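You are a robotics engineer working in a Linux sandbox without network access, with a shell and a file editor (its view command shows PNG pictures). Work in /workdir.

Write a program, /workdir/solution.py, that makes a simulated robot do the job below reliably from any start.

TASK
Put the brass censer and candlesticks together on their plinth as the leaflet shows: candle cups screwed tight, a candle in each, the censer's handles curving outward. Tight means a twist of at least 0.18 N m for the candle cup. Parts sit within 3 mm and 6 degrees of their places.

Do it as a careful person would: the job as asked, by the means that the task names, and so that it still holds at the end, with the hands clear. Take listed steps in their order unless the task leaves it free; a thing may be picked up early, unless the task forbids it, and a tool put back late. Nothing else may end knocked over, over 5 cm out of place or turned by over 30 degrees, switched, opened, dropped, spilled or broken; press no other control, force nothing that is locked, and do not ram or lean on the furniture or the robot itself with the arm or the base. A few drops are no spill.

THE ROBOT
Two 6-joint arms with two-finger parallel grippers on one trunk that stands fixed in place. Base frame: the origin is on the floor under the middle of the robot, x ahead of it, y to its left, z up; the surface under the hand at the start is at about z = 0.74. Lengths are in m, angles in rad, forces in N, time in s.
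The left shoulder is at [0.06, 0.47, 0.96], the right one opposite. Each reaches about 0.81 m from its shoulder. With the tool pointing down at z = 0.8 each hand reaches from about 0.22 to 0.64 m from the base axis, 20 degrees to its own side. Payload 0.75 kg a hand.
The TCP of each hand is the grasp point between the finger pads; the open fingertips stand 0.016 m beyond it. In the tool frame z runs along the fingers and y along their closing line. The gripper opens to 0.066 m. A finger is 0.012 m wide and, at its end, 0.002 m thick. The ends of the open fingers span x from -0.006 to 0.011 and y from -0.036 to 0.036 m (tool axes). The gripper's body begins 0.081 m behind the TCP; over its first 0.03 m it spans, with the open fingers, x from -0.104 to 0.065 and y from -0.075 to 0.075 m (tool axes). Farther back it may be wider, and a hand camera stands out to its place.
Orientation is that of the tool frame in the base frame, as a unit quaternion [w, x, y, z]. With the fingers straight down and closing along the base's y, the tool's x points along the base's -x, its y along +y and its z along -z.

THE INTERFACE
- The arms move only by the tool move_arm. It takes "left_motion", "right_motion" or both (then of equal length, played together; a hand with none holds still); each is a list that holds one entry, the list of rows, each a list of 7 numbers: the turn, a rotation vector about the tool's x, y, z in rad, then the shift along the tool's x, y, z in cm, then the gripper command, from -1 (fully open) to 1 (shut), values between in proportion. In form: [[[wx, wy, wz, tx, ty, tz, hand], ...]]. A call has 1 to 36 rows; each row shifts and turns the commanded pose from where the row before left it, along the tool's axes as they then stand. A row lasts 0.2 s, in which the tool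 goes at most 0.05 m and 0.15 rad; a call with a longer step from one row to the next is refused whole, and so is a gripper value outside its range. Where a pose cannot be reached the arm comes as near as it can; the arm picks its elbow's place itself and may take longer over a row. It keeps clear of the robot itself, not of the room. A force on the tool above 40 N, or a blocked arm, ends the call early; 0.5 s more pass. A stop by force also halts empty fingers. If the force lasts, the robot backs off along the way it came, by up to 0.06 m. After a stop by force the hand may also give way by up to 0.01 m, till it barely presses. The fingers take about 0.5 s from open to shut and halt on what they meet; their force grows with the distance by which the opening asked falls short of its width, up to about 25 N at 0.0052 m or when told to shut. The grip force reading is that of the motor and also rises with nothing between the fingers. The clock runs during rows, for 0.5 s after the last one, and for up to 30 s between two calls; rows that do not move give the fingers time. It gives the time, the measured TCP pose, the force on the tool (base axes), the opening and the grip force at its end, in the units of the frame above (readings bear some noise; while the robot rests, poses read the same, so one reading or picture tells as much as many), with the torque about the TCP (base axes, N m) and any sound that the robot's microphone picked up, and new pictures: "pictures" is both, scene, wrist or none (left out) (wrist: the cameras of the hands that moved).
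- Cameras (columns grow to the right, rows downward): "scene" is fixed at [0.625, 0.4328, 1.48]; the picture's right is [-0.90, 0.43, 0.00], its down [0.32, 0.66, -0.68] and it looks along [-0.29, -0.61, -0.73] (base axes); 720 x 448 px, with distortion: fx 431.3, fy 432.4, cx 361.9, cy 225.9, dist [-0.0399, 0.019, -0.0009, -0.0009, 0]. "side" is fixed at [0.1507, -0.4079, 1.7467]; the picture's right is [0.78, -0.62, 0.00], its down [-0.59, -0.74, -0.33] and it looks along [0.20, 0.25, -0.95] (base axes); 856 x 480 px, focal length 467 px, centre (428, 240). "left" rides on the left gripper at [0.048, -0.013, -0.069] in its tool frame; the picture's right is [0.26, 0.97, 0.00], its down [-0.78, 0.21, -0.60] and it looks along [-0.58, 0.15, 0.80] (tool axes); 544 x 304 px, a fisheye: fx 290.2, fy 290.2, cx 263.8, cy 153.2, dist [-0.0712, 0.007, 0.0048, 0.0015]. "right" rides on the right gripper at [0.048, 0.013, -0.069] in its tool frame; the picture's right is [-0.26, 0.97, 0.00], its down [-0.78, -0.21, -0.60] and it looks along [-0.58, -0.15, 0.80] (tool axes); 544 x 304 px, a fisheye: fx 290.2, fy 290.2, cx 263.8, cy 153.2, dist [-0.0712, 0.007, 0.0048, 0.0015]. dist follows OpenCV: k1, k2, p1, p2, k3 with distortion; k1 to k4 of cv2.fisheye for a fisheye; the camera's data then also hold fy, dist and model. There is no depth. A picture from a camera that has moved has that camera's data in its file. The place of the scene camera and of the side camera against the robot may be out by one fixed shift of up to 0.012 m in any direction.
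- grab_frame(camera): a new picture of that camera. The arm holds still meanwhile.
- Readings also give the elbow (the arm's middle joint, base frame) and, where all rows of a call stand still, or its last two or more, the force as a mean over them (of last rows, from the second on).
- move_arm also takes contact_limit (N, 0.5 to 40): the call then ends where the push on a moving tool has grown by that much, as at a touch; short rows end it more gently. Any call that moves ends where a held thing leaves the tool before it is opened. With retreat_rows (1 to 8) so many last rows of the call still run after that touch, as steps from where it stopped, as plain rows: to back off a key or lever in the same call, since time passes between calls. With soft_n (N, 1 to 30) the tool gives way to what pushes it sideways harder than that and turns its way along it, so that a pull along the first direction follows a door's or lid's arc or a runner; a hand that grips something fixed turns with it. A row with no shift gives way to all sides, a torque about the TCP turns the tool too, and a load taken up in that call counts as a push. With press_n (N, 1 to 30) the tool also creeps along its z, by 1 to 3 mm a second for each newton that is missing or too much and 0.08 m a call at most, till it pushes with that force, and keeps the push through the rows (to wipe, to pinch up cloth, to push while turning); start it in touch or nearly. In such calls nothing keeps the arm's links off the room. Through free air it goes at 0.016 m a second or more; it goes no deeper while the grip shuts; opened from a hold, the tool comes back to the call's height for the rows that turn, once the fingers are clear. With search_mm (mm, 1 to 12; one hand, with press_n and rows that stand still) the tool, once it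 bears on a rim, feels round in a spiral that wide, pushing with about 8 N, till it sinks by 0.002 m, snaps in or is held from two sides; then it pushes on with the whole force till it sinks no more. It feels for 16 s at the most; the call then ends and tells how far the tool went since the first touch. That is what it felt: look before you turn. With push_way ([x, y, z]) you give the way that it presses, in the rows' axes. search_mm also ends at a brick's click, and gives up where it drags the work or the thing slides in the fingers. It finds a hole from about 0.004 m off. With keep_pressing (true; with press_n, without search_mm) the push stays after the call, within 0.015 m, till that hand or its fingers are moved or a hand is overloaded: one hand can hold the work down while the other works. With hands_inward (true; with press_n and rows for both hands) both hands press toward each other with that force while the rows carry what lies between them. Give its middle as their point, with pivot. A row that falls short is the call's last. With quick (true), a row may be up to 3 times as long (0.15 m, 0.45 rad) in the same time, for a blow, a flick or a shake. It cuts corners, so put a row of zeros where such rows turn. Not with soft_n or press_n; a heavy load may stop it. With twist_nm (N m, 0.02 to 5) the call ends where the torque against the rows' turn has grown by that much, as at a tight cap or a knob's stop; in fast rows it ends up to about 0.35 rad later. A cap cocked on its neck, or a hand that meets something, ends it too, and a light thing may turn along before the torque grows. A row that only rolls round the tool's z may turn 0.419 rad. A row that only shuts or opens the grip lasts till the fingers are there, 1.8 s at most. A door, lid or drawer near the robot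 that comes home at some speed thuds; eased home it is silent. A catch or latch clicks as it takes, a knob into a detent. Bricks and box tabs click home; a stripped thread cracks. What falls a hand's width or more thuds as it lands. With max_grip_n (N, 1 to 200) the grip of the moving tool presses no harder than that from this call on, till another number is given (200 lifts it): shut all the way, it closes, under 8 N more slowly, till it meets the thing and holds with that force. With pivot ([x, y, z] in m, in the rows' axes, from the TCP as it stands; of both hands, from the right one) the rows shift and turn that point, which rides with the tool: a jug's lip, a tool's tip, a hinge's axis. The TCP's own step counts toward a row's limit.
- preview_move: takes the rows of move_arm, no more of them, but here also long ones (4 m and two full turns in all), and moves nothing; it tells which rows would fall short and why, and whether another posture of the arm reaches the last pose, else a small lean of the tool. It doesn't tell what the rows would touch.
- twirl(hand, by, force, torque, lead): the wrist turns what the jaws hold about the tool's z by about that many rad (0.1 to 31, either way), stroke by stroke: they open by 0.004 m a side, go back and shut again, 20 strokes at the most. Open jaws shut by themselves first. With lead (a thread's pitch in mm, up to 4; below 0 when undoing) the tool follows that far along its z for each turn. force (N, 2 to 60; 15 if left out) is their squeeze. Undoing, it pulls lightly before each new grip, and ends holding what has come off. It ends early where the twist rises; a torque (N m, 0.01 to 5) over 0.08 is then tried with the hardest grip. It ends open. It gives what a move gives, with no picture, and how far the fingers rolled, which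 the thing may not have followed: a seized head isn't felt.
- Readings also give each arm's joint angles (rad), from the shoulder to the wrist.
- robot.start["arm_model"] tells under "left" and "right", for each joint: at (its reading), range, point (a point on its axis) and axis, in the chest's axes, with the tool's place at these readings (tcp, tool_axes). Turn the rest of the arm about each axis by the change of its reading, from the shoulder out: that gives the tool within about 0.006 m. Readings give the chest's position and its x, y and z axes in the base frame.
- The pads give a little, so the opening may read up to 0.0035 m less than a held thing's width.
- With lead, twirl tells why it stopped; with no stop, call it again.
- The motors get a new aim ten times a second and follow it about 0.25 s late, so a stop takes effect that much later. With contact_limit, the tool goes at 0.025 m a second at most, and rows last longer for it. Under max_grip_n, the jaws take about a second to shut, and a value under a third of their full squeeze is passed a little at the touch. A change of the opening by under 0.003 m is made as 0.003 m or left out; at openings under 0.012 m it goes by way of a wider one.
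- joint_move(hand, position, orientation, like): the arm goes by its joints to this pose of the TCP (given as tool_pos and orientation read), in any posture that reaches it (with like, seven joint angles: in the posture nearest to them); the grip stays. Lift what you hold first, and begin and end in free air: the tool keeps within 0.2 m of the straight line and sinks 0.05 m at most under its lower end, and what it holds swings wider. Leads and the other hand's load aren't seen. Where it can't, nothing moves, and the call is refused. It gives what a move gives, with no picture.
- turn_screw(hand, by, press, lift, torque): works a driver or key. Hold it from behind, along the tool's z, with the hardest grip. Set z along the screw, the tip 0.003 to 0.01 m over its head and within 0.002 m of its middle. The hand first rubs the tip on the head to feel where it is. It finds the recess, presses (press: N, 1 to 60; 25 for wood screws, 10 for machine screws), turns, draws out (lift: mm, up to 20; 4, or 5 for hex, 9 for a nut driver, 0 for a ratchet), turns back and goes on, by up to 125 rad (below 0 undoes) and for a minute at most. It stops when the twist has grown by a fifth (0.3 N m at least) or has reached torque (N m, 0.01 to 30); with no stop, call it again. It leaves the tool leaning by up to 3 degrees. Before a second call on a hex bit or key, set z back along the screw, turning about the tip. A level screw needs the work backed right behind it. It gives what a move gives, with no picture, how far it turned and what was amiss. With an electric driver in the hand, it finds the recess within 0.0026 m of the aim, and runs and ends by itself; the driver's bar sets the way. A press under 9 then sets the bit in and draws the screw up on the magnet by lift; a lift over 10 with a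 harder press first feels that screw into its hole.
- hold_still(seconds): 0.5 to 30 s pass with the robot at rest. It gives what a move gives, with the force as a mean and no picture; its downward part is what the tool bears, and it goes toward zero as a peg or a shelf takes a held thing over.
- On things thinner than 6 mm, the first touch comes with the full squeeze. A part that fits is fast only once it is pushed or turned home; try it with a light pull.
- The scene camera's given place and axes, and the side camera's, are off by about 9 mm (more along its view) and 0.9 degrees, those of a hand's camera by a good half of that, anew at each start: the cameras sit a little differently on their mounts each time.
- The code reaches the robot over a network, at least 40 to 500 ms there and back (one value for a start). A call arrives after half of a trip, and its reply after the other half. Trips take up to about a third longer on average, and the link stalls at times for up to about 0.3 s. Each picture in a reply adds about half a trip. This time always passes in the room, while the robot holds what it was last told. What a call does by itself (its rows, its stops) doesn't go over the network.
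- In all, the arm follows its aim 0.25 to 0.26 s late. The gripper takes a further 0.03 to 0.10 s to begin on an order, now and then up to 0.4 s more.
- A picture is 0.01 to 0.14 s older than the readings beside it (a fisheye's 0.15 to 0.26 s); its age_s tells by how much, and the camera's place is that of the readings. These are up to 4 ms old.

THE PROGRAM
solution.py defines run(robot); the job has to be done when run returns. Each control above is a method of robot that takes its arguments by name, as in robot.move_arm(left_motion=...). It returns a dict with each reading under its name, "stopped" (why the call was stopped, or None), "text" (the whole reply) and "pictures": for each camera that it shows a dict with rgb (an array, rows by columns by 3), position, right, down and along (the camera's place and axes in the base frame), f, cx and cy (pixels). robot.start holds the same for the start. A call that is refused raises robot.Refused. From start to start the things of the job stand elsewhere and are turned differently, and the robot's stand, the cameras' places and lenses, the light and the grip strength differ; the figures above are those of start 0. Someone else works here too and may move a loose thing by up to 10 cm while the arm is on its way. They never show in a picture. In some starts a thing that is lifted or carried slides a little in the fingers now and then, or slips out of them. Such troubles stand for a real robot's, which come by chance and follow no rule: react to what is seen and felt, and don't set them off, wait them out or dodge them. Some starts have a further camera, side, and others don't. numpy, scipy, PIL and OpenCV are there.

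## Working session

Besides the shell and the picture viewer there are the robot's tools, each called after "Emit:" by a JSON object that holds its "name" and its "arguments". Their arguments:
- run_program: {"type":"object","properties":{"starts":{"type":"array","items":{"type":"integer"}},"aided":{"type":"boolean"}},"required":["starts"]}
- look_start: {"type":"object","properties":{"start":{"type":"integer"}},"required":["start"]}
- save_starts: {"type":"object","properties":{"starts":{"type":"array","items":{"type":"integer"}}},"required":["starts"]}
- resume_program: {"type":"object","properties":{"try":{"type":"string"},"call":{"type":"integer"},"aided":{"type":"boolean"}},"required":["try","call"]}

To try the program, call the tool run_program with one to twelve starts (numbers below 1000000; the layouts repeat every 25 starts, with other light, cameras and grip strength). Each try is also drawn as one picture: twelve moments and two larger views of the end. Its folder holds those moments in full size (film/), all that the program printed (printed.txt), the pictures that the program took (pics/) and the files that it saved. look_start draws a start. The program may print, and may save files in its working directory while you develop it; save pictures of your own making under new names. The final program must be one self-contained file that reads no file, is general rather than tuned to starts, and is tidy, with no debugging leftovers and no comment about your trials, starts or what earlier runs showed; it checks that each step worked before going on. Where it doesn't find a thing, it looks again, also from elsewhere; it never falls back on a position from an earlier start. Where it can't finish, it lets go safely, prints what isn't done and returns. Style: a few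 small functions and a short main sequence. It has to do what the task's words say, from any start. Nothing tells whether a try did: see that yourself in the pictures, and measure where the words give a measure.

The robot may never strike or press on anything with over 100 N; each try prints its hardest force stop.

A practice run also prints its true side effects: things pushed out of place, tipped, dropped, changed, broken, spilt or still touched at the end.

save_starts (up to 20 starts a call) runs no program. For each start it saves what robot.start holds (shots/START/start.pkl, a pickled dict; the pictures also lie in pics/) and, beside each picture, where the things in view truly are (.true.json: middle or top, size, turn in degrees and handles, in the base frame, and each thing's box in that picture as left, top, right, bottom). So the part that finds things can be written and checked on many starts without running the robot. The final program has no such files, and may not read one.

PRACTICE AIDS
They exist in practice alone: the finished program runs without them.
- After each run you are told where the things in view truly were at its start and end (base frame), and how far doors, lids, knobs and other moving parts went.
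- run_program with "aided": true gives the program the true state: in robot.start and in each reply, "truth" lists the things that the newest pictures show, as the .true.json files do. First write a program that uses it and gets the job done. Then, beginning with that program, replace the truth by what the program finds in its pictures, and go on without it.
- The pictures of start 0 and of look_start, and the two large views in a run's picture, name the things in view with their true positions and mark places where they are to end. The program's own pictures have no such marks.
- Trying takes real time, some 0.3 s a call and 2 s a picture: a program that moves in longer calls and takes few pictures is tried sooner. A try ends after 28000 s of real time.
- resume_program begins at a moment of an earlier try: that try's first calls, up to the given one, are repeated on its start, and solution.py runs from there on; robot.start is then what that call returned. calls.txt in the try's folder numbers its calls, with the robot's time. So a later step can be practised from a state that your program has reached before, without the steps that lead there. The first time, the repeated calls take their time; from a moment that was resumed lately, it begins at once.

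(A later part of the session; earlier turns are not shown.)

```bash
cd /workdir && cat src/a_geom.py src/b_shape.py src/c_parts.py
```

```text
"""Puts the brass altar set together on its plinth, in the leaflet's order.

The hand cameras do the measuring: the edges of known shapes are fitted to each picture, and one
filter keeps the parts' places together with the errors of the arms' readings.
"""
from dataclasses import dataclass

import cv2
import numpy as np
from scipy.linalg import block_diag
from scipy.spatial import ConvexHull, KDTree
from scipy.spatial.transform import Rotation

MM = 0.001
DEG = np.pi / 180
UP = np.array([0.0, 0.0, 1.0])


# ---------------------------------------------------------------- poses

def frame(place=(0, 0, 0), turn=(0, 0, 0)):
    """A pose from a place and a rotation vector or matrix."""
    pose = np.eye(4)
    pose[:3, :3] = turn if np.ndim(turn) == 2 else cv2.Rodrigues(np.array(turn, float))[0]
    pose[:3, 3] = place
    return pose


def inverse(pose):
    return frame(-pose[:3, :3].T @ pose[:3, 3], pose[:3, :3].T)


def apply(pose, points):
    return np.asarray(points) @ pose[:3, :3].T + pose[:3, 3]


def rotvec(matrix):
    return Rotation.from_matrix(matrix).as_rotvec()


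def nudged(pose, step):
    """The pose shifted and turned about its own origin, both in the outer axes."""
    return frame(pose[:3, 3] + step[:3], frame(turn=step[3:])[:3, :3] @ pose[:3, :3])


def raised(pose, height):
    return frame(UP * height) @ pose


def gap(goal, pose):
    """The step that nudges pose into goal."""
    return np.r_[goal[:3, 3] - pose[:3, 3], rotvec(goal[:3, :3] @ pose[:3, :3].T)]


def heading(pose):
    return np.arctan2(pose[1, 0], pose[0, 0])


def lean(pose):
    return np.arccos(np.clip(pose[2, 2], -1, 1))


def wrap(angle, period=2 * np.pi):
    return (angle + period / 2) % period - period / 2


def length(vectors):
    return np.linalg.norm(vectors, axis=-1)


def unit(vectors):
    return vectors / np.maximum(length(vectors), 1e-12)[..., None]


# ---------------------------------------------------------------- shapes

class Solid:
    """A counter-clockwise outline (mm), spun about z or, given a depth range, drawn out along y."""
    CELL = 0.25 * MM

    def __init__(self, outline, depth=None, hollow=False):
        self.corners = np.array(outline, float) * MM
        self.depth = None if depth is None else np.array(depth, float) * MM
        self.hollow = hollow
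        self.sides = np.roll(self.corners, -1, 0) - self.corners
        self.normals = unit(self.sides)[:, ::-1] * [1, -1]
        self.origin = self.corners.min(0) - 2 * MM
        self.raster = None

    def holds(self, points, margin):
        """Which points lie inside by more than the margin."""
        if self.raster is None:
            cells = (self.corners - self.origin) / self.CELL
            image = np.zeros(np.int32(cells.max(0) + 9)[::-1], np.uint8)
            cv2.fillPoly(image, [np.int32(np.round(cells * 16))], 1, shift=4)
            if self.depth is None and self.corners[:, 0].min() == 0:
                image[:, :9] = image[:, 9:10]
            inner, outer = (cv2.distanceTransform(m, cv2.DIST_L2, 3) for m in (image, 1 - image))
            self.raster = np.where(image, inner - 1, -outer) * self.CELL
        x, y, z = np.moveaxis(points, -1, 0)
        across = np.hypot(x, y) if self.depth is None else x
        rows, cols = (np.clip((v - o) / self.CELL + 0.5, 0, n - 1).astype(int)
                      for v, o, n in zip((z, across), self.origin[::-1], self.raster.shape))
        inside = self.raster[rows, cols] > margin
        if self.depth is not None:
            inside &= (y > self.depth[0] + margin) & (y < self.depth[1] - margin)
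        return inside

    def edges(self, pitch):
        """Rows of (point, tangent, the two faces' normals) along all edges."""
        def spread(size):
            count = max(1, int(size / pitch + 0.3))
            return (np.arange(count)[:, None] + 0.5) / count

        def lift(pair, y=0.0):
            return np.array([pair[0], y, pair[1]])

        rows, along_y = [], np.array([0.0, 1.0, 0.0])
        for i, corner in enumerate(self.corners):
            before, after = self.normals[i - 1], self.normals[i]
            if self.depth is not None:
                near, far = self.depth
                rows.append((lift(corner, near) + spread(far - near) * along_y * (far - near),
                             along_y, lift(before), lift(after)))
                for y, sign in ((near, -1), (far, 1)):
                    rows.append((lift(corner, y) + spread(length(self.sides[i])) * lift(self.sides[i]),
                                 unit(lift(self.sides[i])), sign * along_y, lift(after)))
            elif corner[0] > 0:
                angle = 2 * np.pi * spread(max(2 * np.pi * corner[0], 12 * pitch))
                out = np.hstack([np.cos(angle), np.sin(angle), 0 * angle])
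                rows.append((out * corner[0] + UP * corner[1], np.cross(UP, out),
                             out * before[0] + UP * before[1], out * after[0] + UP * after[1]))
        edges = np.concatenate([np.stack(np.broadcast_arrays(*row), 1) for row in rows])
        edges[:, 2:] *= -1 if self.hollow else 1
        return edges

    def bands(self, pitch):
        """Rows of (radius, height, the normal's radial and upward part) over a spun solid's outside."""
        rows = [np.zeros((0, 4))]
        for corner, side, normal in zip(self.corners, self.sides, self.normals):
            if self.depth is None and normal[0] > 0.05:
                count = max(1, int(length(side) / pitch + 0.3))
                places = corner + (np.arange(count)[:, None] + 0.5) / count * side
                rows.append(np.c_[places, np.tile(normal, (count, 1))])
        return np.concatenate(rows)


def block(x, y, z, hollow=False):
    """A box from its ranges (mm); a single number stands for a range about zero."""
    x, y = ((-v, v) if np.isscalar(v) else v for v in (x, y))
    return Solid([(x[0], z[0]), (x[1], z[0]), (x[1], z[1]), (x[0], z[1])], y, hollow)


class Shape:
    """A union of solids with pockets, which can tell what edges it shows to an eye.

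    A polished face does not show where it is seen at a grazing angle, since it then mirrors what lies behind.
    """

    def __init__(self, *solids, pitch=1.5, polished=True):
        self.solids, self.pitch, self.grazing = solids, pitch * MM, 0.11 * polished
        self.all_edges = np.concatenate([s.edges(self.pitch) for s in solids])
        self.bands = np.concatenate([s.bands(self.pitch) for s in solids])
        self.low, self.high = self.all_edges[:, 0].min(0), self.all_edges[:, 0].max(0)
        self.size, self.middle = length(self.high - self.low), (self.low + self.high) / 2
        self.dots = np.unique(np.round(self.all_edges[:, 0] / (4 * MM)), axis=0, return_index=True)[1]
        self.dots, self.real = self.all_edges[self.dots, 0], None

    def holds(self, points, margin=0.25 * MM):
        inside = np.zeros(points.shape[:-1], bool)
        for solid in self.solids:
            inside = inside & ~solid.holds(points, -margin) if solid.hollow else inside | solid.holds(points, margin)
        return inside

    def edges(self):
        """The solids' edges without those that lie flat on, or inside, the whole."""
        if self.real is None:
            point, _, first, second = np.moveaxis(self.all_edges, 1, 0)
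            ring = np.linspace(0, 2 * np.pi, 24, endpoint=False)[:, None, None] + 0.13
            around = np.cos(ring) * first + np.sin(ring) * np.cross(self.all_edges[:, 1], first)
            filled = self.holds(point + 1.2 * MM * around, 0).mean(0)
            sharp = (first * second).sum(1) < 0.5
            self.real = (filled > 0) & (filled < 0.9) & ~(sharp & (abs(filled - 0.5) < 0.09))
        return self.all_edges[self.real]

    def outline(self, eye):
        """Points, tangents, outward directions, and which of them are contours and which are creases."""
        point, tangent, first, second = np.moveaxis(self.edges(), 1, 0)
        facing = [(n * unit(eye - point)).sum(1) > self.grazing for n in (first, second)]
        contour = facing[0] != facing[1]
        crease = facing[0] & facing[1] & ((first * second).sum(1) < (0.7 if len(self.bands) else 0.98))
        parts = [(point, tangent, first + second, contour, crease)]
        radius, height, outward, upward = self.bands.T
        cosine = (radius - upward * (eye[2] - height) / outward) / max(np.hypot(*eye[:2]), 1e-6)
        for sign in (-1, 1):
            angle = np.arctan2(eye[1], eye[0]) + sign * np.arccos(np.clip(cosine, -1, 1))
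            out = np.c_[np.cos(angle), np.sin(angle), 0 * angle]
            parts.append((out * radius[:, None] + np.outer(height, UP), np.outer(outward, UP) - out * upward[:, None],
                          out * outward[:, None] + np.outer(upward, UP), abs(cosine) < 1, np.zeros(len(out), bool)))
        return [np.concatenate(column) for column in zip(*parts)]

    def hides(self, eye, points, margin=0.25 * MM):
        """Which points this shape hides from the eye; all in the shape's own frame."""
        rays = eye - points
        with np.errstate(divide='ignore', invalid='ignore'):
            ends = (np.array([self.low, self.high])[:, None] - points) / rays
        enter, leave = np.maximum(ends.min(0).max(1), 0), np.minimum(ends.max(0).min(1), 1)
        hit = enter < leave
        if hit.any():
            steps = enter[hit, None] + (leave - enter)[hit, None] * np.linspace(0.1, 1, 40) ** 1.6
            hit[hit] = self.holds(points[hit, None] + steps[..., None] * rays[hit, None], margin).any(1)
        return hit


# ---------------------------------------------------------------- the parts (mm, z up from the underside)

def spun(*profile, bore=0):
    """A turned solid from its (radius, height) profile, going up the outside."""
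    return Solid([(bore, profile[0][1]), *profile, (bore, profile[-1][1])])


@dataclass(eq=False)
class Kind:
    name: str
    shape: Shape
    period: float = 0       # the least turn that leaves it the same; 0 for a round thing
    matter: str = 'brass'
    grip: tuple = (0, 0)    # the x and z at which the fingers take it
    width: float = 0        # its width there
    flats: dict = None      # the bearings (degrees) at which the hand can take it, and how badly it then sees it
    bearer: object = None   # the kind on which it goes
    seat: tuple = (0, 0)    # its x and z there
    entry: float = 0        # how far above its seat it first meets its bearer
    thread: float = 0       # how far it is screwed down from its seat

    @property
    def pinch(self):
        return np.array([self.grip[0], 0, self.grip[1]]) * MM


PLINTH = Kind('plinth', Shape(
    block(155.4, 52, (4.8, 26)), block((-156.3, -119.2), 55.9, (0, 10)), block((119.2, 156.3), 55.9, (0, 10)),
    block(29.8, 22.6, (20, 26), hollow=True),
    block((-137.8, -86.9), 25.6, (20, 26), hollow=True), block((86.9, 137.8), 25.6, (20, 26), hollow=True),
    pitch=4, polished=False), np.pi, 'rosewood')
PEDESTAL = Kind('pedestal', Shape(
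    block(28.9, 21.9, (0, 13.2)), spun((18.5, 13.2), (19.7, 17.1), (12.7, 22), (12.9, 27.2), (17.5, 33.7)),
    block(7.7, 4.6, (33.7, 46.3)), pitch=2), np.pi,
    grip=(0, 43), width=15, flats={90: 0, 270: 0}, bearer=PLINTH, seat=(0, 20), entry=6)
BOWL = Kind('bowl', Shape(
    spun((16.4, 0), (17.9, 3.3), (29.6, 15.6), (30, 23.2), (30, 32.6), (24.8, 41.8), (27.2, 50), (21.5, 50),
         (19.3, 18.3)),
    block((-47, -25), 8.9, (18.1, 35.6)), block((25, 47), 8.9, (18.1, 35.6)),
    block((-43.6, -34.9), 5.2, (20.5, 35.6), hollow=True), block((34.9, 43.6), 5.2, (20.5, 35.6), hollow=True),
    pitch=2), np.pi, grip=(0, 49), width=54, bearer=PEDESTAL, seat=(0, 34), entry=12)
HANDLE = Kind('handle', Shape(block(4.2, 4.8, (0, 13.7)), Solid(
    [(-4, 13.7), (4, 13.7), (4, 27.7), (8.6, 39.3), (18.2, 47.2), (20.1, 54.3), (15.4, 57.7), (3.6, 49.9),
     (-3.1, 33.7)], (-5.7, 5.7))), 2 * np.pi,
    grip=(3.5, 40), width=11.5, flats={0: 0, 180: 3}, bearer=BOWL, seat=(39.2, 20.5), entry=15)
LID = Kind('lid', Shape(
    spun((18.4, 0), (18.1, 6), (26.1, 6), (26.4, 15.3), (21.9, 22.4), (9.3, 28.2), (9.3, 30.6), (2.4, 30.6),
         (2.4, 42.2)), pitch=2), grip=(0, 39.5), width=4.6, bearer=BOWL, seat=(0, 44), entry=6)
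FINIAL = Kind('finial', Shape(
    spun((8.7, 0), (8.5, 2.3), (7.4, 6.7), (8.5, 8.3), (11.2, 14.4), (7.5, 23.1), (0.3, 32.2))),
    grip=(0, 15), width=21, bearer=LID, seat=(0, 31), entry=11)
FOOT = Kind('candlestick foot', Shape(
    block(24.8, 24.8, (0, 14.2)), spun((21.3, 14.2), (21.7, 17.6), (16.6, 20.8), (17.1, 25.9), (3, 25.9), (3, 103.9)),
    pitch=2), np.pi / 2, grip=(0, 85), width=6, bearer=PLINTH, seat=(112.3, 20), entry=6)
STEM = Kind('stem', Shape(
    spun((8, 0), (11.4, 2.4), (8.7, 5.3), (13.8, 14.3), (13.8, 19.4), (13.2, 24.7), (5.6, 43.3), (8.4, 47.3),
         (10.9, 51.1), (8, 53), (9.5, 55.9), bore=3.7)),
    grip=(0, 19), width=27.8, bearer=FOOT, seat=(0, 27), entry=77)
PAN = Kind('drip pan', Shape(
    spun((10, 0), (28.7, 2.4), (29.1, 12), (27, 12), (25, 6.5), (13.3, 6.4), (11.1, 9.9), bore=3.7),
    pitch=2.5), grip=(0, 11), width=57, bearer=FOOT, seat=(0, 83), entry=21)
CUP = Kind('candle cup', Shape(
    spun((8, 0), (10.5, 2), (8.2, 4.6), (12.1, 10.2), (13.1, 25.1), (14.3, 28.6), (9.2, 28.6), (8.3, 14.9))),
    grip=(0, 18), width=25.5, bearer=FOOT, seat=(0, 98), entry=6.5, thread=4.6)
CANDLE = Kind('candle', Shape(spun((8, 0), (7.9, 53.4), (3, 60)), pitch=2, polished=False), matter='wax',
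              grip=(0, 42), width=16, bearer=CUP, seat=(0, 14.9), entry=14)
HANDLE_RACK = Kind('handle rack', Shape(block(14, 50.2, (0, 17.6)), pitch=3, polished=False), np.pi, 'wood')
CANDLE_RACK = Kind('candle rack', Shape(block(15.1, 50.1, (0, 14.2)), pitch=3, polished=False), np.pi, 'wood')

TABLE, TRAY = 0.740, 0.744
CENSER_PARTS = (PEDESTAL, BOWL, LID, FINIAL, HANDLE_RACK)
CANDLESTICK_PARTS = (FOOT, STEM, PAN, CUP, CANDLE_RACK)
ORDER = (PEDESTAL, BOWL, HANDLE, LID, FINIAL, FOOT, STEM, PAN, CUP, CANDLE)
PAIRS = (HANDLE, FOOT, STEM, PAN, CUP, CANDLE)
RACKED = {HANDLE_RACK: HANDLE, CANDLE_RACK: CANDLE}
```

```bash
cd /workdir && cat src/d_view.py src/e_fit.py src/f_world.py
```

```text
# ---------------------------------------------------------------- pictures

def ramp(value, zero, one):
    return np.clip((value - zero) / (one - zero), 0, 1)


def matter_maps(colour):
    """For each material, how much each pixel looks like it."""
    red, green, blue = np.moveaxis(colour + 4, -1, 0)
    warm, yellow = np.log(red / green), np.log(green / blue)
    brass = np.maximum(ramp(yellow, 0.55, 0.75), ramp(green, 238, 252))
    wood = ramp(yellow, 0.12, 0.25) * ramp(warm, 0.55, 0.4)
    table = np.percentile(green[wood > 0.9], 70) if (wood > 0.9).any() else 1
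    return dict(brass=cv2.morphologyEx(brass, cv2.MORPH_CLOSE, np.ones((3, 3))),
                wax=ramp(warm, 0.5, 1.15) * ramp(yellow, 0.7, 0.5),
                wood=wood * ramp(yellow, 0.75, 0.6),
                rosewood=np.maximum(1 - wood, ramp(green / np.float32(table), 0.6, 0.4)),
                cloth=ramp(warm, 0.2, 0.35) * ramp(yellow, 0.28, 0.2))


class View:
    """A picture with its lens, its colour gradients and the camera's pose as far as it is known."""

    def __init__(self, picture, pose):
        self.lens, self.pose = picture, pose
        self.colour = cv2.GaussianBlur(picture['rgb'].astype(np.float32), (0, 0), 0.7)
        self.slopes = [cv2.Scharr(self.colour, -1, *order, scale=1 / 32) for order in ((1, 0), (0, 1))]
        self.matter = matter_maps(self.colour)
        self.size = np.array(self.colour.shape[1::-1])

    @property
    def eye(self):
        return self.pose[:3, 3]

    def project(self, points):
        """The pixels at which points show."""
        lens = self.lens
        points = (points - self.eye) @ self.pose[:3, :3]
        off_axis = np.maximum(length(points[..., :2]), 1e-9)
        angle = np.arctan2(off_axis, points[..., 2])
        bent = angle * np.polyval([*lens['dist'][::-1], 1], np.minimum(angle, 1.3) ** 2)
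        return points[..., :2] * (bent / off_axis)[..., None] * [lens['f'], lens['fy']] + [lens['cx'], lens['cy']]

    def sample(self, image, pixels):
        pixels = pixels.astype(np.float32)
        return cv2.remap(image, pixels, None, cv2.INTER_LINEAR, borderMode=cv2.BORDER_REPLICATE)

    def shows(self, points):
        pixels = self.project(points)
        return ((pixels > 4) & (pixels < self.size - 5)).all(-1)

    def contrast(self, pixels, normals):
        """How strongly the colour changes along the normals."""
        across, down = (self.sample(slope, pixels) for slope in self.slopes)
        return length(across * normals[..., :1] + down * normals[..., 1:])

    def steps(self, pixels, normals, reach):
        """Edges on the normal through each pixel: offsets, and strengths from 0 to 1."""
        offsets = np.arange(-reach - 1, reach + 1.01, 0.5)
        line = pixels[:, None] + offsets[:, None] * normals[:, None]
        aside = normals[:, None, ::-1] * [1, -1]
        profile = sum(self.contrast(line + shift * aside, normals[:, None]) for shift in (-1.2, 0, 1.2)) / 3
        before, middle, after = profile[:, :-2], profile[:, 1:-1], profile[:, 2:]
        peak = (middle > before) & (middle >= after)
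        shift = 0.25 * (before - after) / np.minimum(before - 2 * middle + after, -1e-6)
        strength = np.maximum(middle - 2.5, 0)
        strength = peak * strength / (strength + 8)
        best = np.argsort(-strength, 1)[:, :6]
        return [np.take_along_axis(a, best, 1) for a in (offsets[1:-1] + np.clip(shift, -0.5, 0.5), strength)]


# ---------------------------------------------------------------- fitting a shape to a picture

def spread_of(shift, turn):
    """A pose's covariance from its deviations in mm and degrees, one for all three axes or one each."""
    return np.diag(np.r_[np.full(3, MM) * shift, np.full(3, DEG) * turn] ** 2)


def lever(points):
    """How points, given from a centre, move with a nudge about that centre."""
    turning = np.swapaxes(np.cross(np.eye(3), points[..., None, :]), -1, -2)
    return np.concatenate([np.broadcast_to(np.eye(3), turning.shape), turning], -1)


def hidden(eye, points, things):
    """Which points the things hide from the eye."""
    result = np.zeros(len(points), bool)
    for thing in things:
        if not result.all():
            result[~result] = thing.hides(eye, points[~result])
    return result


class Trace:
    """The edges that a thing should show in a view, and how their pixels move when it is nudged."""

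    def __init__(self, view, kind, pose, others, most=240):
        self.view, self.kind, shape = view, kind, kind.shape
        eye = apply(inverse(pose), view.eye)
        point, tangent, outward, contour, crease = shape.outline(eye)
        keep = np.flatnonzero((contour | crease) & view.shows(apply(pose, point)))
        stride = 1 + len(keep) // (2 * most)
        keep = keep[::stride]
        keep = keep[~shape.hides(eye, point[keep])]
        keep = keep[~hidden(view.eye, apply(pose, point[keep]), others)]
        beyond = point[keep] + 1.5 * MM * unit(outward[keep])
        beyond += 0.1 * unit(beyond - eye)
        alike = [other for other in others if other.kind and other.kind.matter == kind.matter]
        self.rim = contour[keep] & ~shape.hides(eye, beyond) & ~hidden(view.eye, apply(pose, beyond), alike)
        self.weight = np.where(contour[keep], 1, 0.5)
        points = apply(pose, point[keep])
        self.pixels = view.project(points)
        slopes = np.stack([view.project(points + 1e-5 * axis) - self.pixels for axis in np.eye(3)], -1) / 1e-5
        along, out = (np.einsum('nij,nj->ni', slopes, v[keep] @ pose[:3, :3].T) for v in (tangent, outward))
        self.normals = unit(along)[:, ::-1] * [1, -1]
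        self.normals *= np.where((self.normals * out).sum(1) < 0, -1, 1)[:, None]
        self.motion = slopes @ lever(points - pose[:3, 3])
        self.across = np.einsum('ni,nij->nj', self.normals, self.motion)
        self.extent = (length(along) * shape.pitch * stride)[self.rim].sum()

    def border(self, pixels, normals, margin):
        """How much the thing's material lies inside the pixels and not outside."""
        inside, outside = (self.view.sample(self.view.matter[self.kind.matter], pixels + side * margin * normals)
                           for side in (-1, 1))
        return inside * (1 - outside)

    def rate(self, nudges, margin):
        """How well the rim lies on the picture after each nudge."""
        some = np.flatnonzero(self.rim)[::1 + self.rim.sum() // 70]
        pixels = self.pixels[some] + np.einsum('nij,kj->kni', self.motion[some], nudges)
        contrast = self.view.contrast(pixels, self.normals[some])
        return (self.border(pixels, self.normals[some], margin) + 0.5 * contrast / (contrast + 10)).mean(1)

    def doubt(self, spread):
        """How far the edges may be off, in pixels."""
        return np.sqrt(((self.across @ spread) * self.across).sum(1).mean())

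    def seek(self, spread, count=700):
        """The best of many nudges within the spread, drawn ever closer round the best so far."""
        values, vectors = np.linalg.eigh(spread)
        root, best, scale = vectors * np.sqrt(np.maximum(values, 0)), np.zeros(6), 1.3
        draws, doubt = np.random.default_rng(0), self.doubt(spread)
        while scale * doubt > 1:
            tries = np.vstack([best, best + scale * draws.normal(size=(count, 6))])
            margin = np.clip(0.5 * scale * doubt, 2, max(2, self.extent / 40))
            best = tries[np.argmax(self.rate(tries @ root.T, margin) - 0.004 * (tries ** 2).sum(1))]
            scale /= 2.2
        return root @ best

    def settle(self, spread, offset, blurs):
        """Draws the edges onto the picture's; offset is how far the pose is already from the expected one.

        Gives the further nudge, what the picture tells about it (matrix and vector) and the share of the
        edges that were met. A seventh unknown takes up a rim that shows a little too wide or too narrow.
        """
        found, strength = self.view.steps(self.pixels, self.normals, max(3, round(2.5 * blurs[0])))
        pixels = self.pixels[:, None] + found[..., None] * self.normals[:, None]
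        border = self.border(pixels, self.normals[:, None], 2)
        strength = strength * np.where(self.rim[:, None], 0.25 + 0.75 * border, 0.6)
        design, nudge = np.c_[self.across, self.rim], np.zeros(7)
        for blur in blurs:
            pull = strength * np.exp(-0.5 * ((found - (design @ nudge)[:, None]) / blur) ** 2)
            met = pull.sum(1) / (pull.sum(1) + 0.1)
            weighted = design.T * met * self.weight / max(1, len(met) / 80) / (0.5 * blur) ** 2
            matrix = weighted @ design + np.diag([0] * 6 + [1 / 0.4 ** 2])
            vector = weighted @ ((pull * found).sum(1) / (pull.sum(1) + 1e-9))
            link = matrix[:6, 6] / matrix[6, 6]
            info, told = matrix[:6, :6] - np.outer(link, matrix[6, :6]), vector[:6] - link * vector[6]
            told = told + info @ offset
            nudge[:6] = spread @ np.linalg.solve(np.eye(6) + info @ spread, told) - offset
            nudge[6] = (vector[6] - matrix[6, :6] @ nudge[:6]) / matrix[6, 6]
        return nudge[:6], info, told, np.average(met, weights=self.weight * (1 + self.rim))


@dataclass
class Fit:
    pose: np.ndarray
    info: np.ndarray
    told: np.ndarray
    met: float          # the share of the edges that were met
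    border: float       # the share of the rim at which the material ends
    extent: float       # the rim's length in pixels
    score: float

    @property
    def good(self):
        return bool(self.met > 0.55 and self.border > 0.2)

    def evidence(self, spread):
        """The picture's log-likelihood if the expected pose has this spread."""
        mixed = np.eye(6) + self.info @ spread
        return (self.told @ spread @ np.linalg.solve(mixed, self.told) - np.linalg.slogdet(mixed)[1]) / 2


def refine(view, kind, expected, spread, others, pose):
    """Settles a thing's edges from a pose on; None where too little of it shows."""
    for blurs in ((2.5, 2.5, 2, 2, 1.5, 1.5), (1.5, 1.2, 1.2, 1, 1, 1)):
        trace = Trace(view, kind, pose, others)
        if trace.rim.sum() < 10:
            return None
        nudge, info, told, met = trace.settle(spread, gap(pose, expected), blurs)
        pose = nudged(pose, nudge)
    border = trace.border((trace.pixels + trace.motion @ nudge)[None], trace.normals, 2.5)[0, trace.rim].mean()
    off = gap(pose, expected)
    return Fit(pose, info, told, met, border, trace.extent,
               met + 0.3 * border - 0.002 * off @ np.linalg.solve(spread, off))


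def fit(view, kind, expected, spread, others):
    """Fits a thing near its expected pose; None where too little of it would show."""
    trace = Trace(view, kind, expected, others)
    if trace.rim.sum() < 10 or trace.extent < max(40, 10 * trace.doubt(spread)):
        return None
    starts = [expected] + ([nudged(expected, trace.seek(spread))] if trace.doubt(spread) > 1.5 else [])
    fits = [found for start in starts if (found := refine(view, kind, expected, spread, others, start))]
    return max(fits, key=lambda found: found.score, default=None)


# ---------------------------------------------------------------- what is known of the things' places

def carried(arm_to_point, axes=np.eye(3)):
    """How a point moves and turns with a nudge, given in those axes, of the thing that carries it."""
    return np.vstack([lever(arm_to_point), np.eye(6)[3:]]) @ block_diag(axes, axes)


class Body:
    """A thing with its pose on its parent: another thing, a hand or, with none, the table."""

    def __init__(self, kind):
        self.kind, self.parent, self.local = kind, None, np.eye(4)
        self.seen = None        # in the newest picture: True, False, or None if it was out of sight
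        self.sightings, self.misses = 0, 0
        self.origin = None      # its parent and pose before it was last picked up

    @property
    def pose(self):
        return self.local if self.parent is None else self.parent.pose @ self.local

    @property
    def place(self):
        return self.pose[:3, 3]

    @property
    def root(self):
        return self.parent.root if isinstance(self.parent, Body) else self

    def rests_on(self, other):
        return self.parent is other or isinstance(self.parent, Body) and self.parent.rests_on(other)

    def motion(self, point):
        return carried(point - self.place, np.eye(3) if self.parent is None else self.parent.pose[:3, :3])

    def correct(self, step):
        self.local = nudged(self.local, step)

    @property
    def dots(self):
        return apply(self.pose, self.kind.shape.dots)

    def hides(self, eye, points):
        inward = inverse(self.pose)
        return self.kind.shape.hides(apply(inward, eye), apply(inward, points))


class World:
    """A Kalman filter over the poses of all things and the errors of both arms."""

    def __init__(self):
        self.cov, self.slots, self.bodies = np.zeros((0, 0)), {}, []
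        self.back = 0.5         # the farthest x of any thing
        self.lost = {}          # for each kind, where one was when it went missing

    def reset(self, node, spread):
        """Forgets what was known of a thing or an arm, but for this spread."""
        if node not in self.slots:
            self.slots[node] = slice(len(self.cov), len(self.cov) + len(spread))
            self.cov = block_diag(self.cov, spread)
        self.fade(self.slots[node], 0, spread)

    def fade(self, slot, kept, spread):
        self.cov[slot] *= kept
        self.cov[:, slot] *= kept
        self.cov[slot, slot] += spread

    def loosen(self, body, spread):
        self.fade(self.slots[body], 1, spread)

    def put(self, body, parent, pose, spread):
        """Notes that a body is now on that parent."""
        body.parent, body.local = parent, pose if parent is None else inverse(parent.pose) @ pose
        self.reset(body, spread)
        if body not in self.bodies:
            self.bodies.append(body)
        return body

    def forget(self, body):
        if body.sightings > 1:
            self.lost[body.kind] = body.place
        self.bodies = [b for b in self.bodies if b is not body and not b.rests_on(body)]

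    def of_kind(self, kind):
        return [body for body in self.bodies if body.kind is kind]

    def in_sight(self, body):
        """Whether the newest picture showed the body or, unless it showed it missing, something joined to it."""
        return body.seen or body.misses < 2 and any(b.seen for b in self.bodies if b.root is body.root)

    def motion(self, node, point):
        """How a point that rides on the node moves with each of the unknowns."""
        rows = np.zeros((6, len(self.cov)))
        while node is not None:
            rows[:, self.slots[node]] = node.motion(point)
            node = node.parent
        return rows

    def expect(self, arm, view, body):
        """How a body's pose before the camera moves with the unknowns, its spread, and what may hide the body."""
        view.pose = arm.camera
        link = self.motion(body, body.place) - self.motion(arm, body.place)
        ray = body.place - view.eye
        noise = spread_of(0.1 + 0.7 * length(ray), 0.02 / body.kind.shape.size)
        noise[:3, :3] += np.outer(ray, ray) * 0.004 ** 2
        others = [arm.pads() if body.parent is arm else arm.fingers()] + [b for b in self.bodies if b is not body]
        return link, link @ self.cov @ link.T + noise, others

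    def allow(self, arm, view, body, shift):
        """Loosens a body by the spread shift if the view shows that it has moved."""
        _, tight, others = self.expect(arm, view, body)
        wide = tight + body.motion(body.place) @ shift @ body.motion(body.place).T
        found = fit(view, body.kind, body.pose, wide, others)
        if found and found.good and found.evidence(wide) - found.evidence(tight) > 15:
            unmoved = fit(view, body.kind, body.pose, tight, others)
            dbg('MOVED' if not unmoved or found.met > unmoved.met + 0.09 else 'stays', body.kind.name, gap(found.pose, body.pose) * U, round(found.evidence(wide) - found.evidence(tight)), round(found.met * 100), unmoved and round(unmoved.met * 100))
            if not unmoved or found.met > unmoved.met + 0.09:
                self.loosen(body, shift)

    def measure(self, arm, view, body):
        """Fits one body to the view and learns from it."""
        link, spread, others = self.expect(arm, view, body)
        found = fit(view, body.kind, body.pose, spread, others)
        body.found = found  # dbg
        body.seen = found and found.good
        body.misses = 0 if body.seen else body.misses + (found is not None)
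        if body.seen:
            gain = self.cov @ link.T @ np.linalg.inv(np.eye(6) + found.info @ spread)
            step = gain @ found.told
            self.cov = self.cov - gain @ found.info @ link @ self.cov
            self.cov = (self.cov + self.cov.T) / 2
            for node, slot in self.slots.items():
                node.correct(step[slot])
            view.pose = arm.camera
            body.sightings += 1
        return body.seen

    def study(self, arm, view):
        """Fits all bodies to the view: first what is in the hand, then the large and the well known."""
        def order(body):
            size = body.kind.shape.size / length(body.place - view.eye)
            doubt = np.sqrt(np.trace(self.cov[self.slots[body], self.slots[body]][:3, :3]))
            return body.parent is not arm, -size / (doubt + 3 * MM)

        for body in sorted(self.bodies, key=order):
            body.seen = None
            if length(body.place - view.eye) < 0.4 + body.kind.shape.size / 2:
                self.measure(arm, view, body)
```

```bash
cd /workdir && cat src/g_arm.py src/h_travel.py
```

```text
# ---------------------------------------------------------------- the arms

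JOINTS = [0, 1, 3, 4, 5, 6]
WIDEST = 0.066
FINGER_HULLS = [ConvexHull(np.array(corners) * MM).equations for corners in (
    [(9, 0, 16), (-1, 0, 16), (-23, 0, -45), (16, 0, -45), (14, 21, -19), (-14, 21, -19)],
    [(14, 19, -17), (16, 31, -21), (17, 36, -32), (21, 33, -55), (-21, 36, -30), (-26, 0, -55), (16, 0, -55),
     (-26, 55, -60)])]


class Trouble(Exception):
    """A step did not work out."""


def within_hull(eye, points, planes, margin):
    """Which lines from the eye to the points pass through a convex hull."""
    start, end = (p @ planes[:, :3].T + planes[:, 3] - margin for p in (eye, points))
    crossing = start / np.where(start == end, 1e-12, start - end)
    enter, leave = np.where(start > 0, crossing, 0).max(1), np.where(end > 0, crossing, 1).min(1)
    return (enter < leave) & ~((start > 0) & (end > 0)).any(1)


@dataclass
class Fingers:
    pose: np.ndarray
    width: float
    margin: float
    kind = None

    def hides(self, eye, points):
        inward, result = inverse(self.pose), np.zeros(len(points), bool)
        for side in (-1, 1):
            start, ends = (apply(inward, p) * [1, side, 1] - [0, self.width / 2, 0] for p in (eye, points))
            for planes in FINGER_HULLS:
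                result |= within_hull(start, ends, planes, self.margin)
        return result


class Linkage:
    """An arm's geometry, with the errors by which its hand lies elsewhere than it is read.

    The errors: joint offsets, sag, play, the hand's mount, the shoulder's mount, and a rest that holds
    only near the present posture.
    """
    parent = None
    REST = spread_of(1.0, 0.25)
    SPREAD = block_diag(np.diag(np.r_[[0.03] * 6, 0.05, 0.05, 0.3, [0.003] * 6] ** 2),
                        spread_of(1.5, 0.5), spread_of(3, 0.3), REST)

    def __init__(self, start, side):
        model = start['arm_model'][side]
        chest = frame(start['chest position'], np.array(start['chest axes']).T)
        self.zero = np.array(model['at'])[JOINTS]
        self.axes = unit(np.array(model['axis'])[JOINTS] @ chest[:3, :3].T)
        self.points = apply(chest, np.array(model['point'])[JOINTS])
        self.tool = chest @ frame(model['tcp'], Rotation.from_matrix(np.array(model['tool_axes']).T).as_matrix())
        self.low, self.high = (np.array(model['range'])[JOINTS] + [0.08, -0.08]).T
        self.low[2], self.low[4] = 0.48, 0.3        # short of the stretched elbow and the straight wrist
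        self.shoulder = self.points[1]
        self.errors = np.zeros(len(self.SPREAD))
        self.joints, self.slack, self.misread = self.zero, np.zeros(6), np.eye(4)

    def chain(self, joints):
        """The tool's pose by the plain geometry, and the joints' axes and places."""
        pose, axes, points = np.eye(4), [], []
        for axis, point, angle in zip(self.axes, self.points, joints - self.zero):
            axes.append(pose[:3, :3] @ axis)
            points.append(apply(pose, point))
            turn = frame(turn=axis * angle)
            turn[:3, 3] = point - turn[:3, :3] @ point
            pose = pose @ turn
        return pose @ self.tool, np.array(axes), np.array(points)

    def burdens(self, joints):
        """Numbers in proportion to the arm's weight on the shoulder, the elbow and the wrist."""
        pose, _, points = self.chain(joints)
        outward = unit((points[4] - self.shoulder) * [1, 1, 0])
        elbow, wrist, hand = (np.array([points[2], points[4], apply(pose, -0.1 * UP)]) - self.shoulder) @ outward
        return 0.8 * elbow + 0.4 * wrist + hand, 0.4 * wrist + hand - 1.4 * elbow, wrist - hand

    def bending(self, joints):
        """How the true joint angles depend on the first errors."""
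        sag = np.zeros((6, 3))
        sag[[1, 2, 4], [0, 1, 2]] = self.burdens(joints)
        return np.c_[np.eye(6), sag, np.diag(self.slack)]

    def hand_at(self, joints):
        """The hand's true pose at these joint readings, and how it moves with each joint."""
        bend, mount, base, rest = np.split(self.errors, [15, 21, 27])
        pose, axes, points = self.chain(joints + self.bending(joints) @ bend)
        slopes = np.vstack([np.cross(axes, pose[:3, 3] - points).T, axes.T])
        stand = frame(self.shoulder + base[:3], base[3:]) @ frame(-self.shoulder)
        return nudged(stand @ pose @ self.misread @ frame(mount[:3], mount[3:]), rest), slopes

    def correct(self, step):
        self.errors = self.errors + step
        self.pose, slopes = self.hand_at(self.joints)
        self.effects = np.c_[slopes @ self.bending(self.joints), carried(np.zeros(3), self.pose[:3, :3]),
                             carried(self.pose[:3, 3] - self.shoulder), np.eye(6)]

    def motion(self, point):
        return carried(point - self.pose[:3, 3]) @ self.effects

    def posture_toward(self, goal):
        """An ordinary posture, with the arm and the hand turned the way of the goal."""
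        bearings = [np.arctan2(*(place - self.shoulder)[1::-1]) for place in (goal[:3, 3], self.points[4])]
        joints = np.array([self.zero[0] + self.axes[0, 2] * (bearings[0] - bearings[1]), 0.5, 1.2, 0, 1.4, 0])
        pose, axes, _ = self.chain(joints)
        joints[5] = wrap(np.sign(axes[5, 2]) * (heading(goal) - heading(pose)))
        return joints

    def solve(self, goal, joints=None, stiff=0.3):
        """The joints that bring the hand nearest to a pose, and by how much they miss it.

        stiff is the length by which a turn's error counts against a shift's.
        """
        joints = np.clip(self.posture_toward(goal) if joints is None else joints, self.low, self.high)
        weights = np.repeat([1, stiff], 3)
        for _ in range(25):
            pose, slopes = self.hand_at(joints)
            miss, slopes = gap(goal, pose) * weights, slopes * weights[:, None]
            for _ in range(2):
                step = np.linalg.solve(slopes.T @ slopes + 1e-5 * np.eye(6), slopes.T @ miss)
                stuck = (joints <= self.low) & (step < 0) | (joints >= self.high) & (step > 0)
                slopes = slopes * ~stuck
            joints = np.clip(joints + step / max(1, abs(step).max() / 0.4), self.low, self.high)
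            if abs(step).max() < 1e-4:
                break
        return joints, length(miss)


class Arm(Linkage):
    """Moves an arm by its joints, taking up the band in which each of them sticks."""

    def __init__(self, robot, world, side):
        super().__init__(robot.start, side)
        self.robot, self.world, self.side = robot, world, side
        world.reset(self, self.SPREAD)
        self.note(robot.start)
        picture = robot.start['pictures'][side]
        axes = Rotation.from_matrix(np.array([picture[k] for k in ('right', 'down', 'along')]).T).as_matrix()
        self.mount = inverse(self.read) @ frame(picture['position'], axes)
        self.bias, self.opening, self.tuned = np.zeros(6), WIDEST, False
        self.lose_aim()

    @property
    def camera(self):
        return self.pose @ self.mount

    @property
    def place(self):
        return self.pose[:3, 3]

    @property
    def load(self):
        return next((body for body in self.world.bodies if body.parent is self), None)

    @property
    def twist(self):
        """The torque against a clockwise turn of the hand, the wrist's own friction included."""
        return -self.read[:3, 2] @ self.reply[self.side + '_moment']

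    def holds(self, kind):
        return -min(5, kind.width / 2) < self.width / MM - kind.width < 3.5

    def fingers(self, margin=1.2 * MM):
        return Fingers(self.pose, self.width, margin)

    def pads(self):
        """The fingers as they hide what they hold, whose edges show right up to them."""
        return Fingers(self.pose, max(self.width, self.load.kind.width * MM) + 1.2 * MM, 0)

    def play(self, spread):
        """The spread of the load's pose in the hand, from that of its slide and swivel at the pinch."""
        swing = carried(-self.load.local[:3, :3] @ self.load.kind.pinch)
        return swing @ spread @ swing.T

    def note(self, reply):
        """Takes in the readings of a reply."""
        joints = np.array(reply[self.side + '_joint angles'])[JOINTS]
        kept, end = np.exp(-length(joints - self.joints) / 0.6), self.world.slots[self].stop
        self.world.fade(slice(end - 6, end), kept, (1 - kept ** 2) * self.REST)
        self.errors[-6:] *= kept
        w, *xyz = reply[self.side + '_orientation']
        self.read = frame(reply[self.side + '_tool_pos'], Rotation.from_quat([*xyz, w]).as_matrix())
        self.joints, self.misread = joints, inverse(self.chain(joints)[0]) @ self.read
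        self.width, self.reply = reply[self.side + '_gripper_width'], reply
        self.correct(0)
        return reply

    def lose_aim(self):
        """After a stop the robot goes on from about where the hand is."""
        self.aim, self.command, self.slack, self.anchored = self.joints, self.read, np.zeros(6), False

    def anchor(self):
        """Sets the robot's commanded pose to the known aim."""
        command = self.chain(self.aim)[0]
        *xyz, w = Rotation.from_matrix(command[:3, :3]).as_quat()
        try:
            self.note(self.robot.joint_move(hand=self.side, position=command[:3, 3].tolist(), orientation=[w, *xyz],
                                            like=np.insert(self.aim, 2, 0).tolist()))
        except self.robot.Refused as refusal:
            dbg('ANCHOR REFUSED', refusal)
            self.send([command])
        else:
            self.command, self.anchored = command, True
            self.feel_load()

    def feel_load(self):
        dropped = self.load
        if dropped and not self.holds(dropped.kind):
            dbg('DROP', dropped.kind.name, dropped.place * 1000)
            self.world.forget(dropped)
            raise Trouble(f'the {dropped.kind.name} has left the fingers')

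    def send(self, commands, **options):
        """Plays commanded poses; tells whether they ran to their end without meeting the twist asked for."""
        rows = []
        for command in commands:
            whole = gap(command, self.command)
            count = int(max(length(whole[:3]) / 0.047, length(whole[3:]) / 0.14)) + 1
            for _ in range(count):
                shift, turn = whole.reshape(2, 3) / count @ self.command[:3, :3]
                rows.append([*turn, *100 * shift, 1 - 2 * self.opening / WIDEST])
                self.command = nudged(self.command, whole / count)
        for first in range(0, len(rows), 36):
            motion = {self.side + '_motion': [np.array(rows[first:first + 36]).tolist()]}
            stopped = self.note(self.robot.move_arm(**motion, **options))['stopped']
            if stopped:
                self.lose_aim()
            self.feel_load()
            if stopped and 'torque' not in stopped:
                raise Trouble(f'the {self.side} arm was {stopped}')
            if stopped:
                return False
        return True

    def paced(self, path, speed):
        """Points along a path of joint angles, one for each row, easing in and out."""
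        poses = [self.chain(joints)[0] for joints in path]
        steps = np.array([gap(b, a) for a, b in zip(poses, poses[1:])])
        rows = np.max([abs(np.diff(path, axis=0))[:, :3].max(1) / 0.07, length(steps[:, :3]) / 0.025,
                       length(steps[:, 3:]) / 0.09], 0) / speed
        rows = np.r_[0, np.cumsum(rows + 1e-9)]
        share = np.linspace(0, 1, int(rows[-1]) + 3)[1:]
        return np.array([np.interp(share ** 2 * (3 - 2 * share) * rows[-1], rows, angles) for angles in path.T]).T

    def lag(self, joints, slack):
        """How far the joints trail their aims under weight and friction, going the ways of slack (-1, 0 or 1)."""
        burden = self.burdens(joints)[0]
        sag, friction = [0, -5 - 27 * burden, -6, 0, -2, 0], [2.7, 8 + 14 * burden, 7, 3, 3.5, 3]
        return (sag + slack * friction) / 1000 + self.bias

    def follow(self, path, speed=1.0, free=True, **options):
        """Goes along a path of joint angles; after a move in free air it learns from what is left over."""
        if not self.anchored:
            self.relax()
        aims, reached, start = [], self.joints, self.joints
        for joints in self.paced(np.array([self.joints, *path]), speed):
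            moving = abs(joints - reached) > 0.0008
            slack = np.where(moving, np.sign(joints - reached), self.slack)
            if not aims and (slack != self.slack).any():
                aims.append(np.where(slack != self.slack, reached + self.lag(reached, slack), self.aim))
            self.slack, reached = slack, np.where(moving, joints, reached)
            self.aim = np.where(moving, joints + self.lag(joints, slack), self.aim)
            aims.append(self.aim)
        ended = self.send([self.chain(aim)[0] for aim in aims + aims[-1:]], **options)
        if abs(reached - self.joints).max() > 0.06:
            dbg('ASTRAY', (reached - self.joints) * 1000) if ended else 0
            self.anchored = False
        if free and self.anchored:
            went = (self.joints - start) * self.slack > 0.008
            self.bias += 0.3 * np.clip(reached - self.joints, -0.01, 0.01) * went
        return ended

    def dip(self, depth):
        """Lowers the hand by the shoulder alone, since every other joint jerks it aside."""
        self.follow([self.joints + np.eye(6)[1] * depth / -self.hand_at(self.joints)[1][2, 1]], 0.2, free=False)

    def relax(self):
        """Stops pressing."""
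        self.slack = np.zeros(6)
        self.aim = self.joints + self.lag(self.joints, self.slack)
        self.send([self.chain(self.aim)[0]]) if self.anchored else self.anchor()

    def line_to(self, goal):
        """The joint path of a straight line."""
        whole, path = gap(goal, self.pose), [self.joints]
        for share in np.linspace(0, 1, 2 + int(length(whole[:3]) / 0.015 + length(whole[3:]) / 0.2))[1:]:
            path.append(self.solve(nudged(self.pose, share * whole), path[-1])[0])
        return path[1:]

    def glide(self, goal, speed=0.5, **options):
        self.follow(self.line_to(goal), speed, **options)

    def set_opening(self, opening):
        self.opening = np.clip(opening, 0, WIDEST)
        self.send([self.command] * 4)

    def picture(self):
        self.send([self.command], pictures='wrist')
        return self.reply['pictures'][self.side]

    def look(self, watched=None):
        """Takes a picture and learns from it; what is held may have slid, and what is watched may have been moved."""
        view = View(self.picture(), self.camera)
        if self.load:
            self.world.allow(self, view, self.load, self.play(spread_of((2.5, 0.2, 4), (0.3, 5, 0.3))))
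        if watched:
            self.world.allow(self, view, watched.root, spread_of((6, 6, 0.3), (0.1, 0.1, 5)))
        self.world.study(self, view)
        return view


def finger_edges(width):
    """Points on the fingertips' outline in the hand's frame, with the direction in which each finger ends."""
    near, far, inner, outer = np.array([(9.14, 0.14, 16), (-1.14, 0, 16), (-10.2, 2.4, -10), (14.7, 15.5, -15)]) * MM
    rows = []
    for start, end, shares, outward in ((near, far, np.linspace(0.2, 0.8, 8), (0, -1, 0)),
                                        (far, inner, np.linspace(0.1, 1, 16), (0, -1, 0)),
                                        (near, outer, np.linspace(0.1, 0.75, 16), (1, 0, 1))):
        points = start + shares[:, None] * (end - start) + [0, width / 2, 0]
        rows += [np.stack(np.broadcast_arrays(points, unit(end - start), outward), 1) * [1, side, 1]
                 for side in (-1, 1)]
    return np.moveaxis(np.concatenate(rows), 1, 0)


def fit_mount(mount, width, pictures):
    """The camera's true pose on the hand, by the dark fingertips in the brightest of several pictures."""
    view = View(dict(pictures[0], rgb=np.max([picture['rgb'] for picture in pictures], 0)), mount)
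    points, tangents, outward = finger_edges(width)
    pixels = view.project(points)
    normals = unit(view.project(points + 1e-4 * tangents) - pixels)[:, ::-1] * [1, -1]
    normals *= np.sign(((view.project(points + 1e-4 * outward) - pixels) * normals).sum(1))[:, None]

    def rate(shifts):
        moved = view.project(points[::3] - shifts[:, None])
        inside, outside = (view.sample(view.colour, moved + side * normals[::3]).sum(-1) for side in (-2, 2))
        return np.clip(np.log((outside + 10) / (inside + 10)), -0.5, 0.8).mean(1)

    grid = np.stack(np.meshgrid(*[np.arange(-15, 15.1, 1) * MM] * 3), -1).reshape(-1, 3)
    nudge, spread = np.r_[grid[rate(grid).argmax()], 0, 0, 0], spread_of(5, 0.35)
    for blur in (3, 2, 2, 1.5, 1, 1, 1):
        pixels = []
        for change in np.vstack([np.zeros(6), 1e-6 * np.eye(6)]):
            view.pose = nudged(mount, nudge + change)
            pixels.append(view.project(points))
        design = ((np.array(pixels[1:]) - pixels[0]) * normals).sum(-1) / 1e-6
        found, strength = view.steps(pixels[0], normals, 6)
        pull = strength * np.exp(-0.5 * (found / blur) ** 2)
        weighted = design / (pull.sum(1) + 0.1) * 4
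        nudge = nudge + np.linalg.solve(weighted * pull.sum(1) @ design.T + np.linalg.inv(spread),
                                        weighted @ (pull * found).sum(1) - np.linalg.solve(spread, nudge))
    return nudged(mount, nudge), (pull.sum(1) > 0.1).mean()


# ---------------------------------------------------------------- keeping clear

def downward(place, bearing, pitch=0.0):
    """A hand pose whose camera looks toward the bearing, with the fingers swung out that way by the pitch."""
    return frame(place, UP * bearing) @ frame(turn=(0, np.pi - pitch, 0))


def hand_boxes(opening):
    """Boxes that hold the fingers, the gripper's body and its camera, as pairs of corners in the hand's frame."""
    fingers = np.array([[(-5, 0, 8), (11, 6, 16)], [(-8, 0, -2), (12, 11, 8)], [(-13, 0, -16), (15, 19, -2)],
                        [(-21, 0, -32), (17, 35, -16)], [(-27, 0, -81), (21, 42, -32)]]) * MM + [0, opening / 2, 0]
    rest = np.array([[(25, -35, -100), (68, 35, -55)], [(-45, -75, -160), (45, 75, -81)],
                     [(-104, -28, -160), (0, 28, -81)]]) * MM
    return np.concatenate([fingers, np.sort(fingers * [1, -1, 1], axis=1), rest])


class Room:
    """What the hand has to keep clear of: the things, the table, and the leaflet that leans back behind them."""

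    def __init__(self, world, skip=None):
        standing = [body for body in world.bodies if body is not skip and not isinstance(body.parent, Arm)]
        self.dots = np.concatenate([np.zeros((0, 3))] + [body.dots for body in standing])
        self.back = world.back = max(world.back, self.dots[:, 0].max(initial=0))

    def clearance(self, pose, boxes):
        """The least distance from these boxes of the hand to anything."""
        near = apply(inverse(pose), self.dots[length(self.dots[:, :2] - pose[:2, 3]) < 0.22])[:, None]
        things = length(np.maximum(np.maximum(boxes[:, 0] - near, near - boxes[:, 1]), 0)).min(initial=1)
        picks = np.indices((2, 2, 2)).reshape(3, -1).T
        x, _, z = apply(pose, boxes[:, picks, range(3)].reshape(-1, 3)).T
        leaflet = (self.back + 0.05 + 0.55 * (z - TABLE) - x).min()
        return min(things, leaflet, z.min() - TABLE + 8 * MM)


def travel(arm, joints):
    """Goes to a posture: straight up, across above all things, and straight down."""
    room, goal, boxes = Room(arm.world), arm.hand_at(joints)[0], hand_boxes(arm.opening)
    if arm.load:
        dots = apply(arm.load.local, arm.load.kind.shape.dots)
        boxes = np.concatenate([boxes, [[dots.min(0), dots.max(0)]]])
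    for height in max(arm.place[2], goal[2, 3]) + np.arange(0, 0.2, 0.015):
        first, last = (arm.solve(raised(pose, height - pose[2, 3]), seed, 0.1)[0]
                       for pose, seed in ((arm.pose, arm.joints), (goal, joints)))
        if min(room.clearance(arm.hand_at(q)[0], boxes) for q in np.linspace(first, last, 16)) > 0.022:
            break
    dbg('travel height %.3f' % height)
    for stop, speed in ((first, 0.7), (last, 1), (joints, 0.7)):
        if abs(stop - arm.joints).max() > 0.02 or stop is joints:
            arm.follow([stop], speed)
        if arm.anchored and stop is last:
            arm.anchor()


def look_at(arm, x, y, bearing, height=0.23, level=TABLE, slant=0.45):
    """Brings the hand to a height over a place, to look at it toward the bearing."""
    ahead = slant * (height + 0.07) - 0.048
    pose = downward((x - ahead * np.cos(bearing), y - ahead * np.sin(bearing), level + height), bearing)
    travel(arm, arm.solve(pose, stiff=0.1)[0])
```

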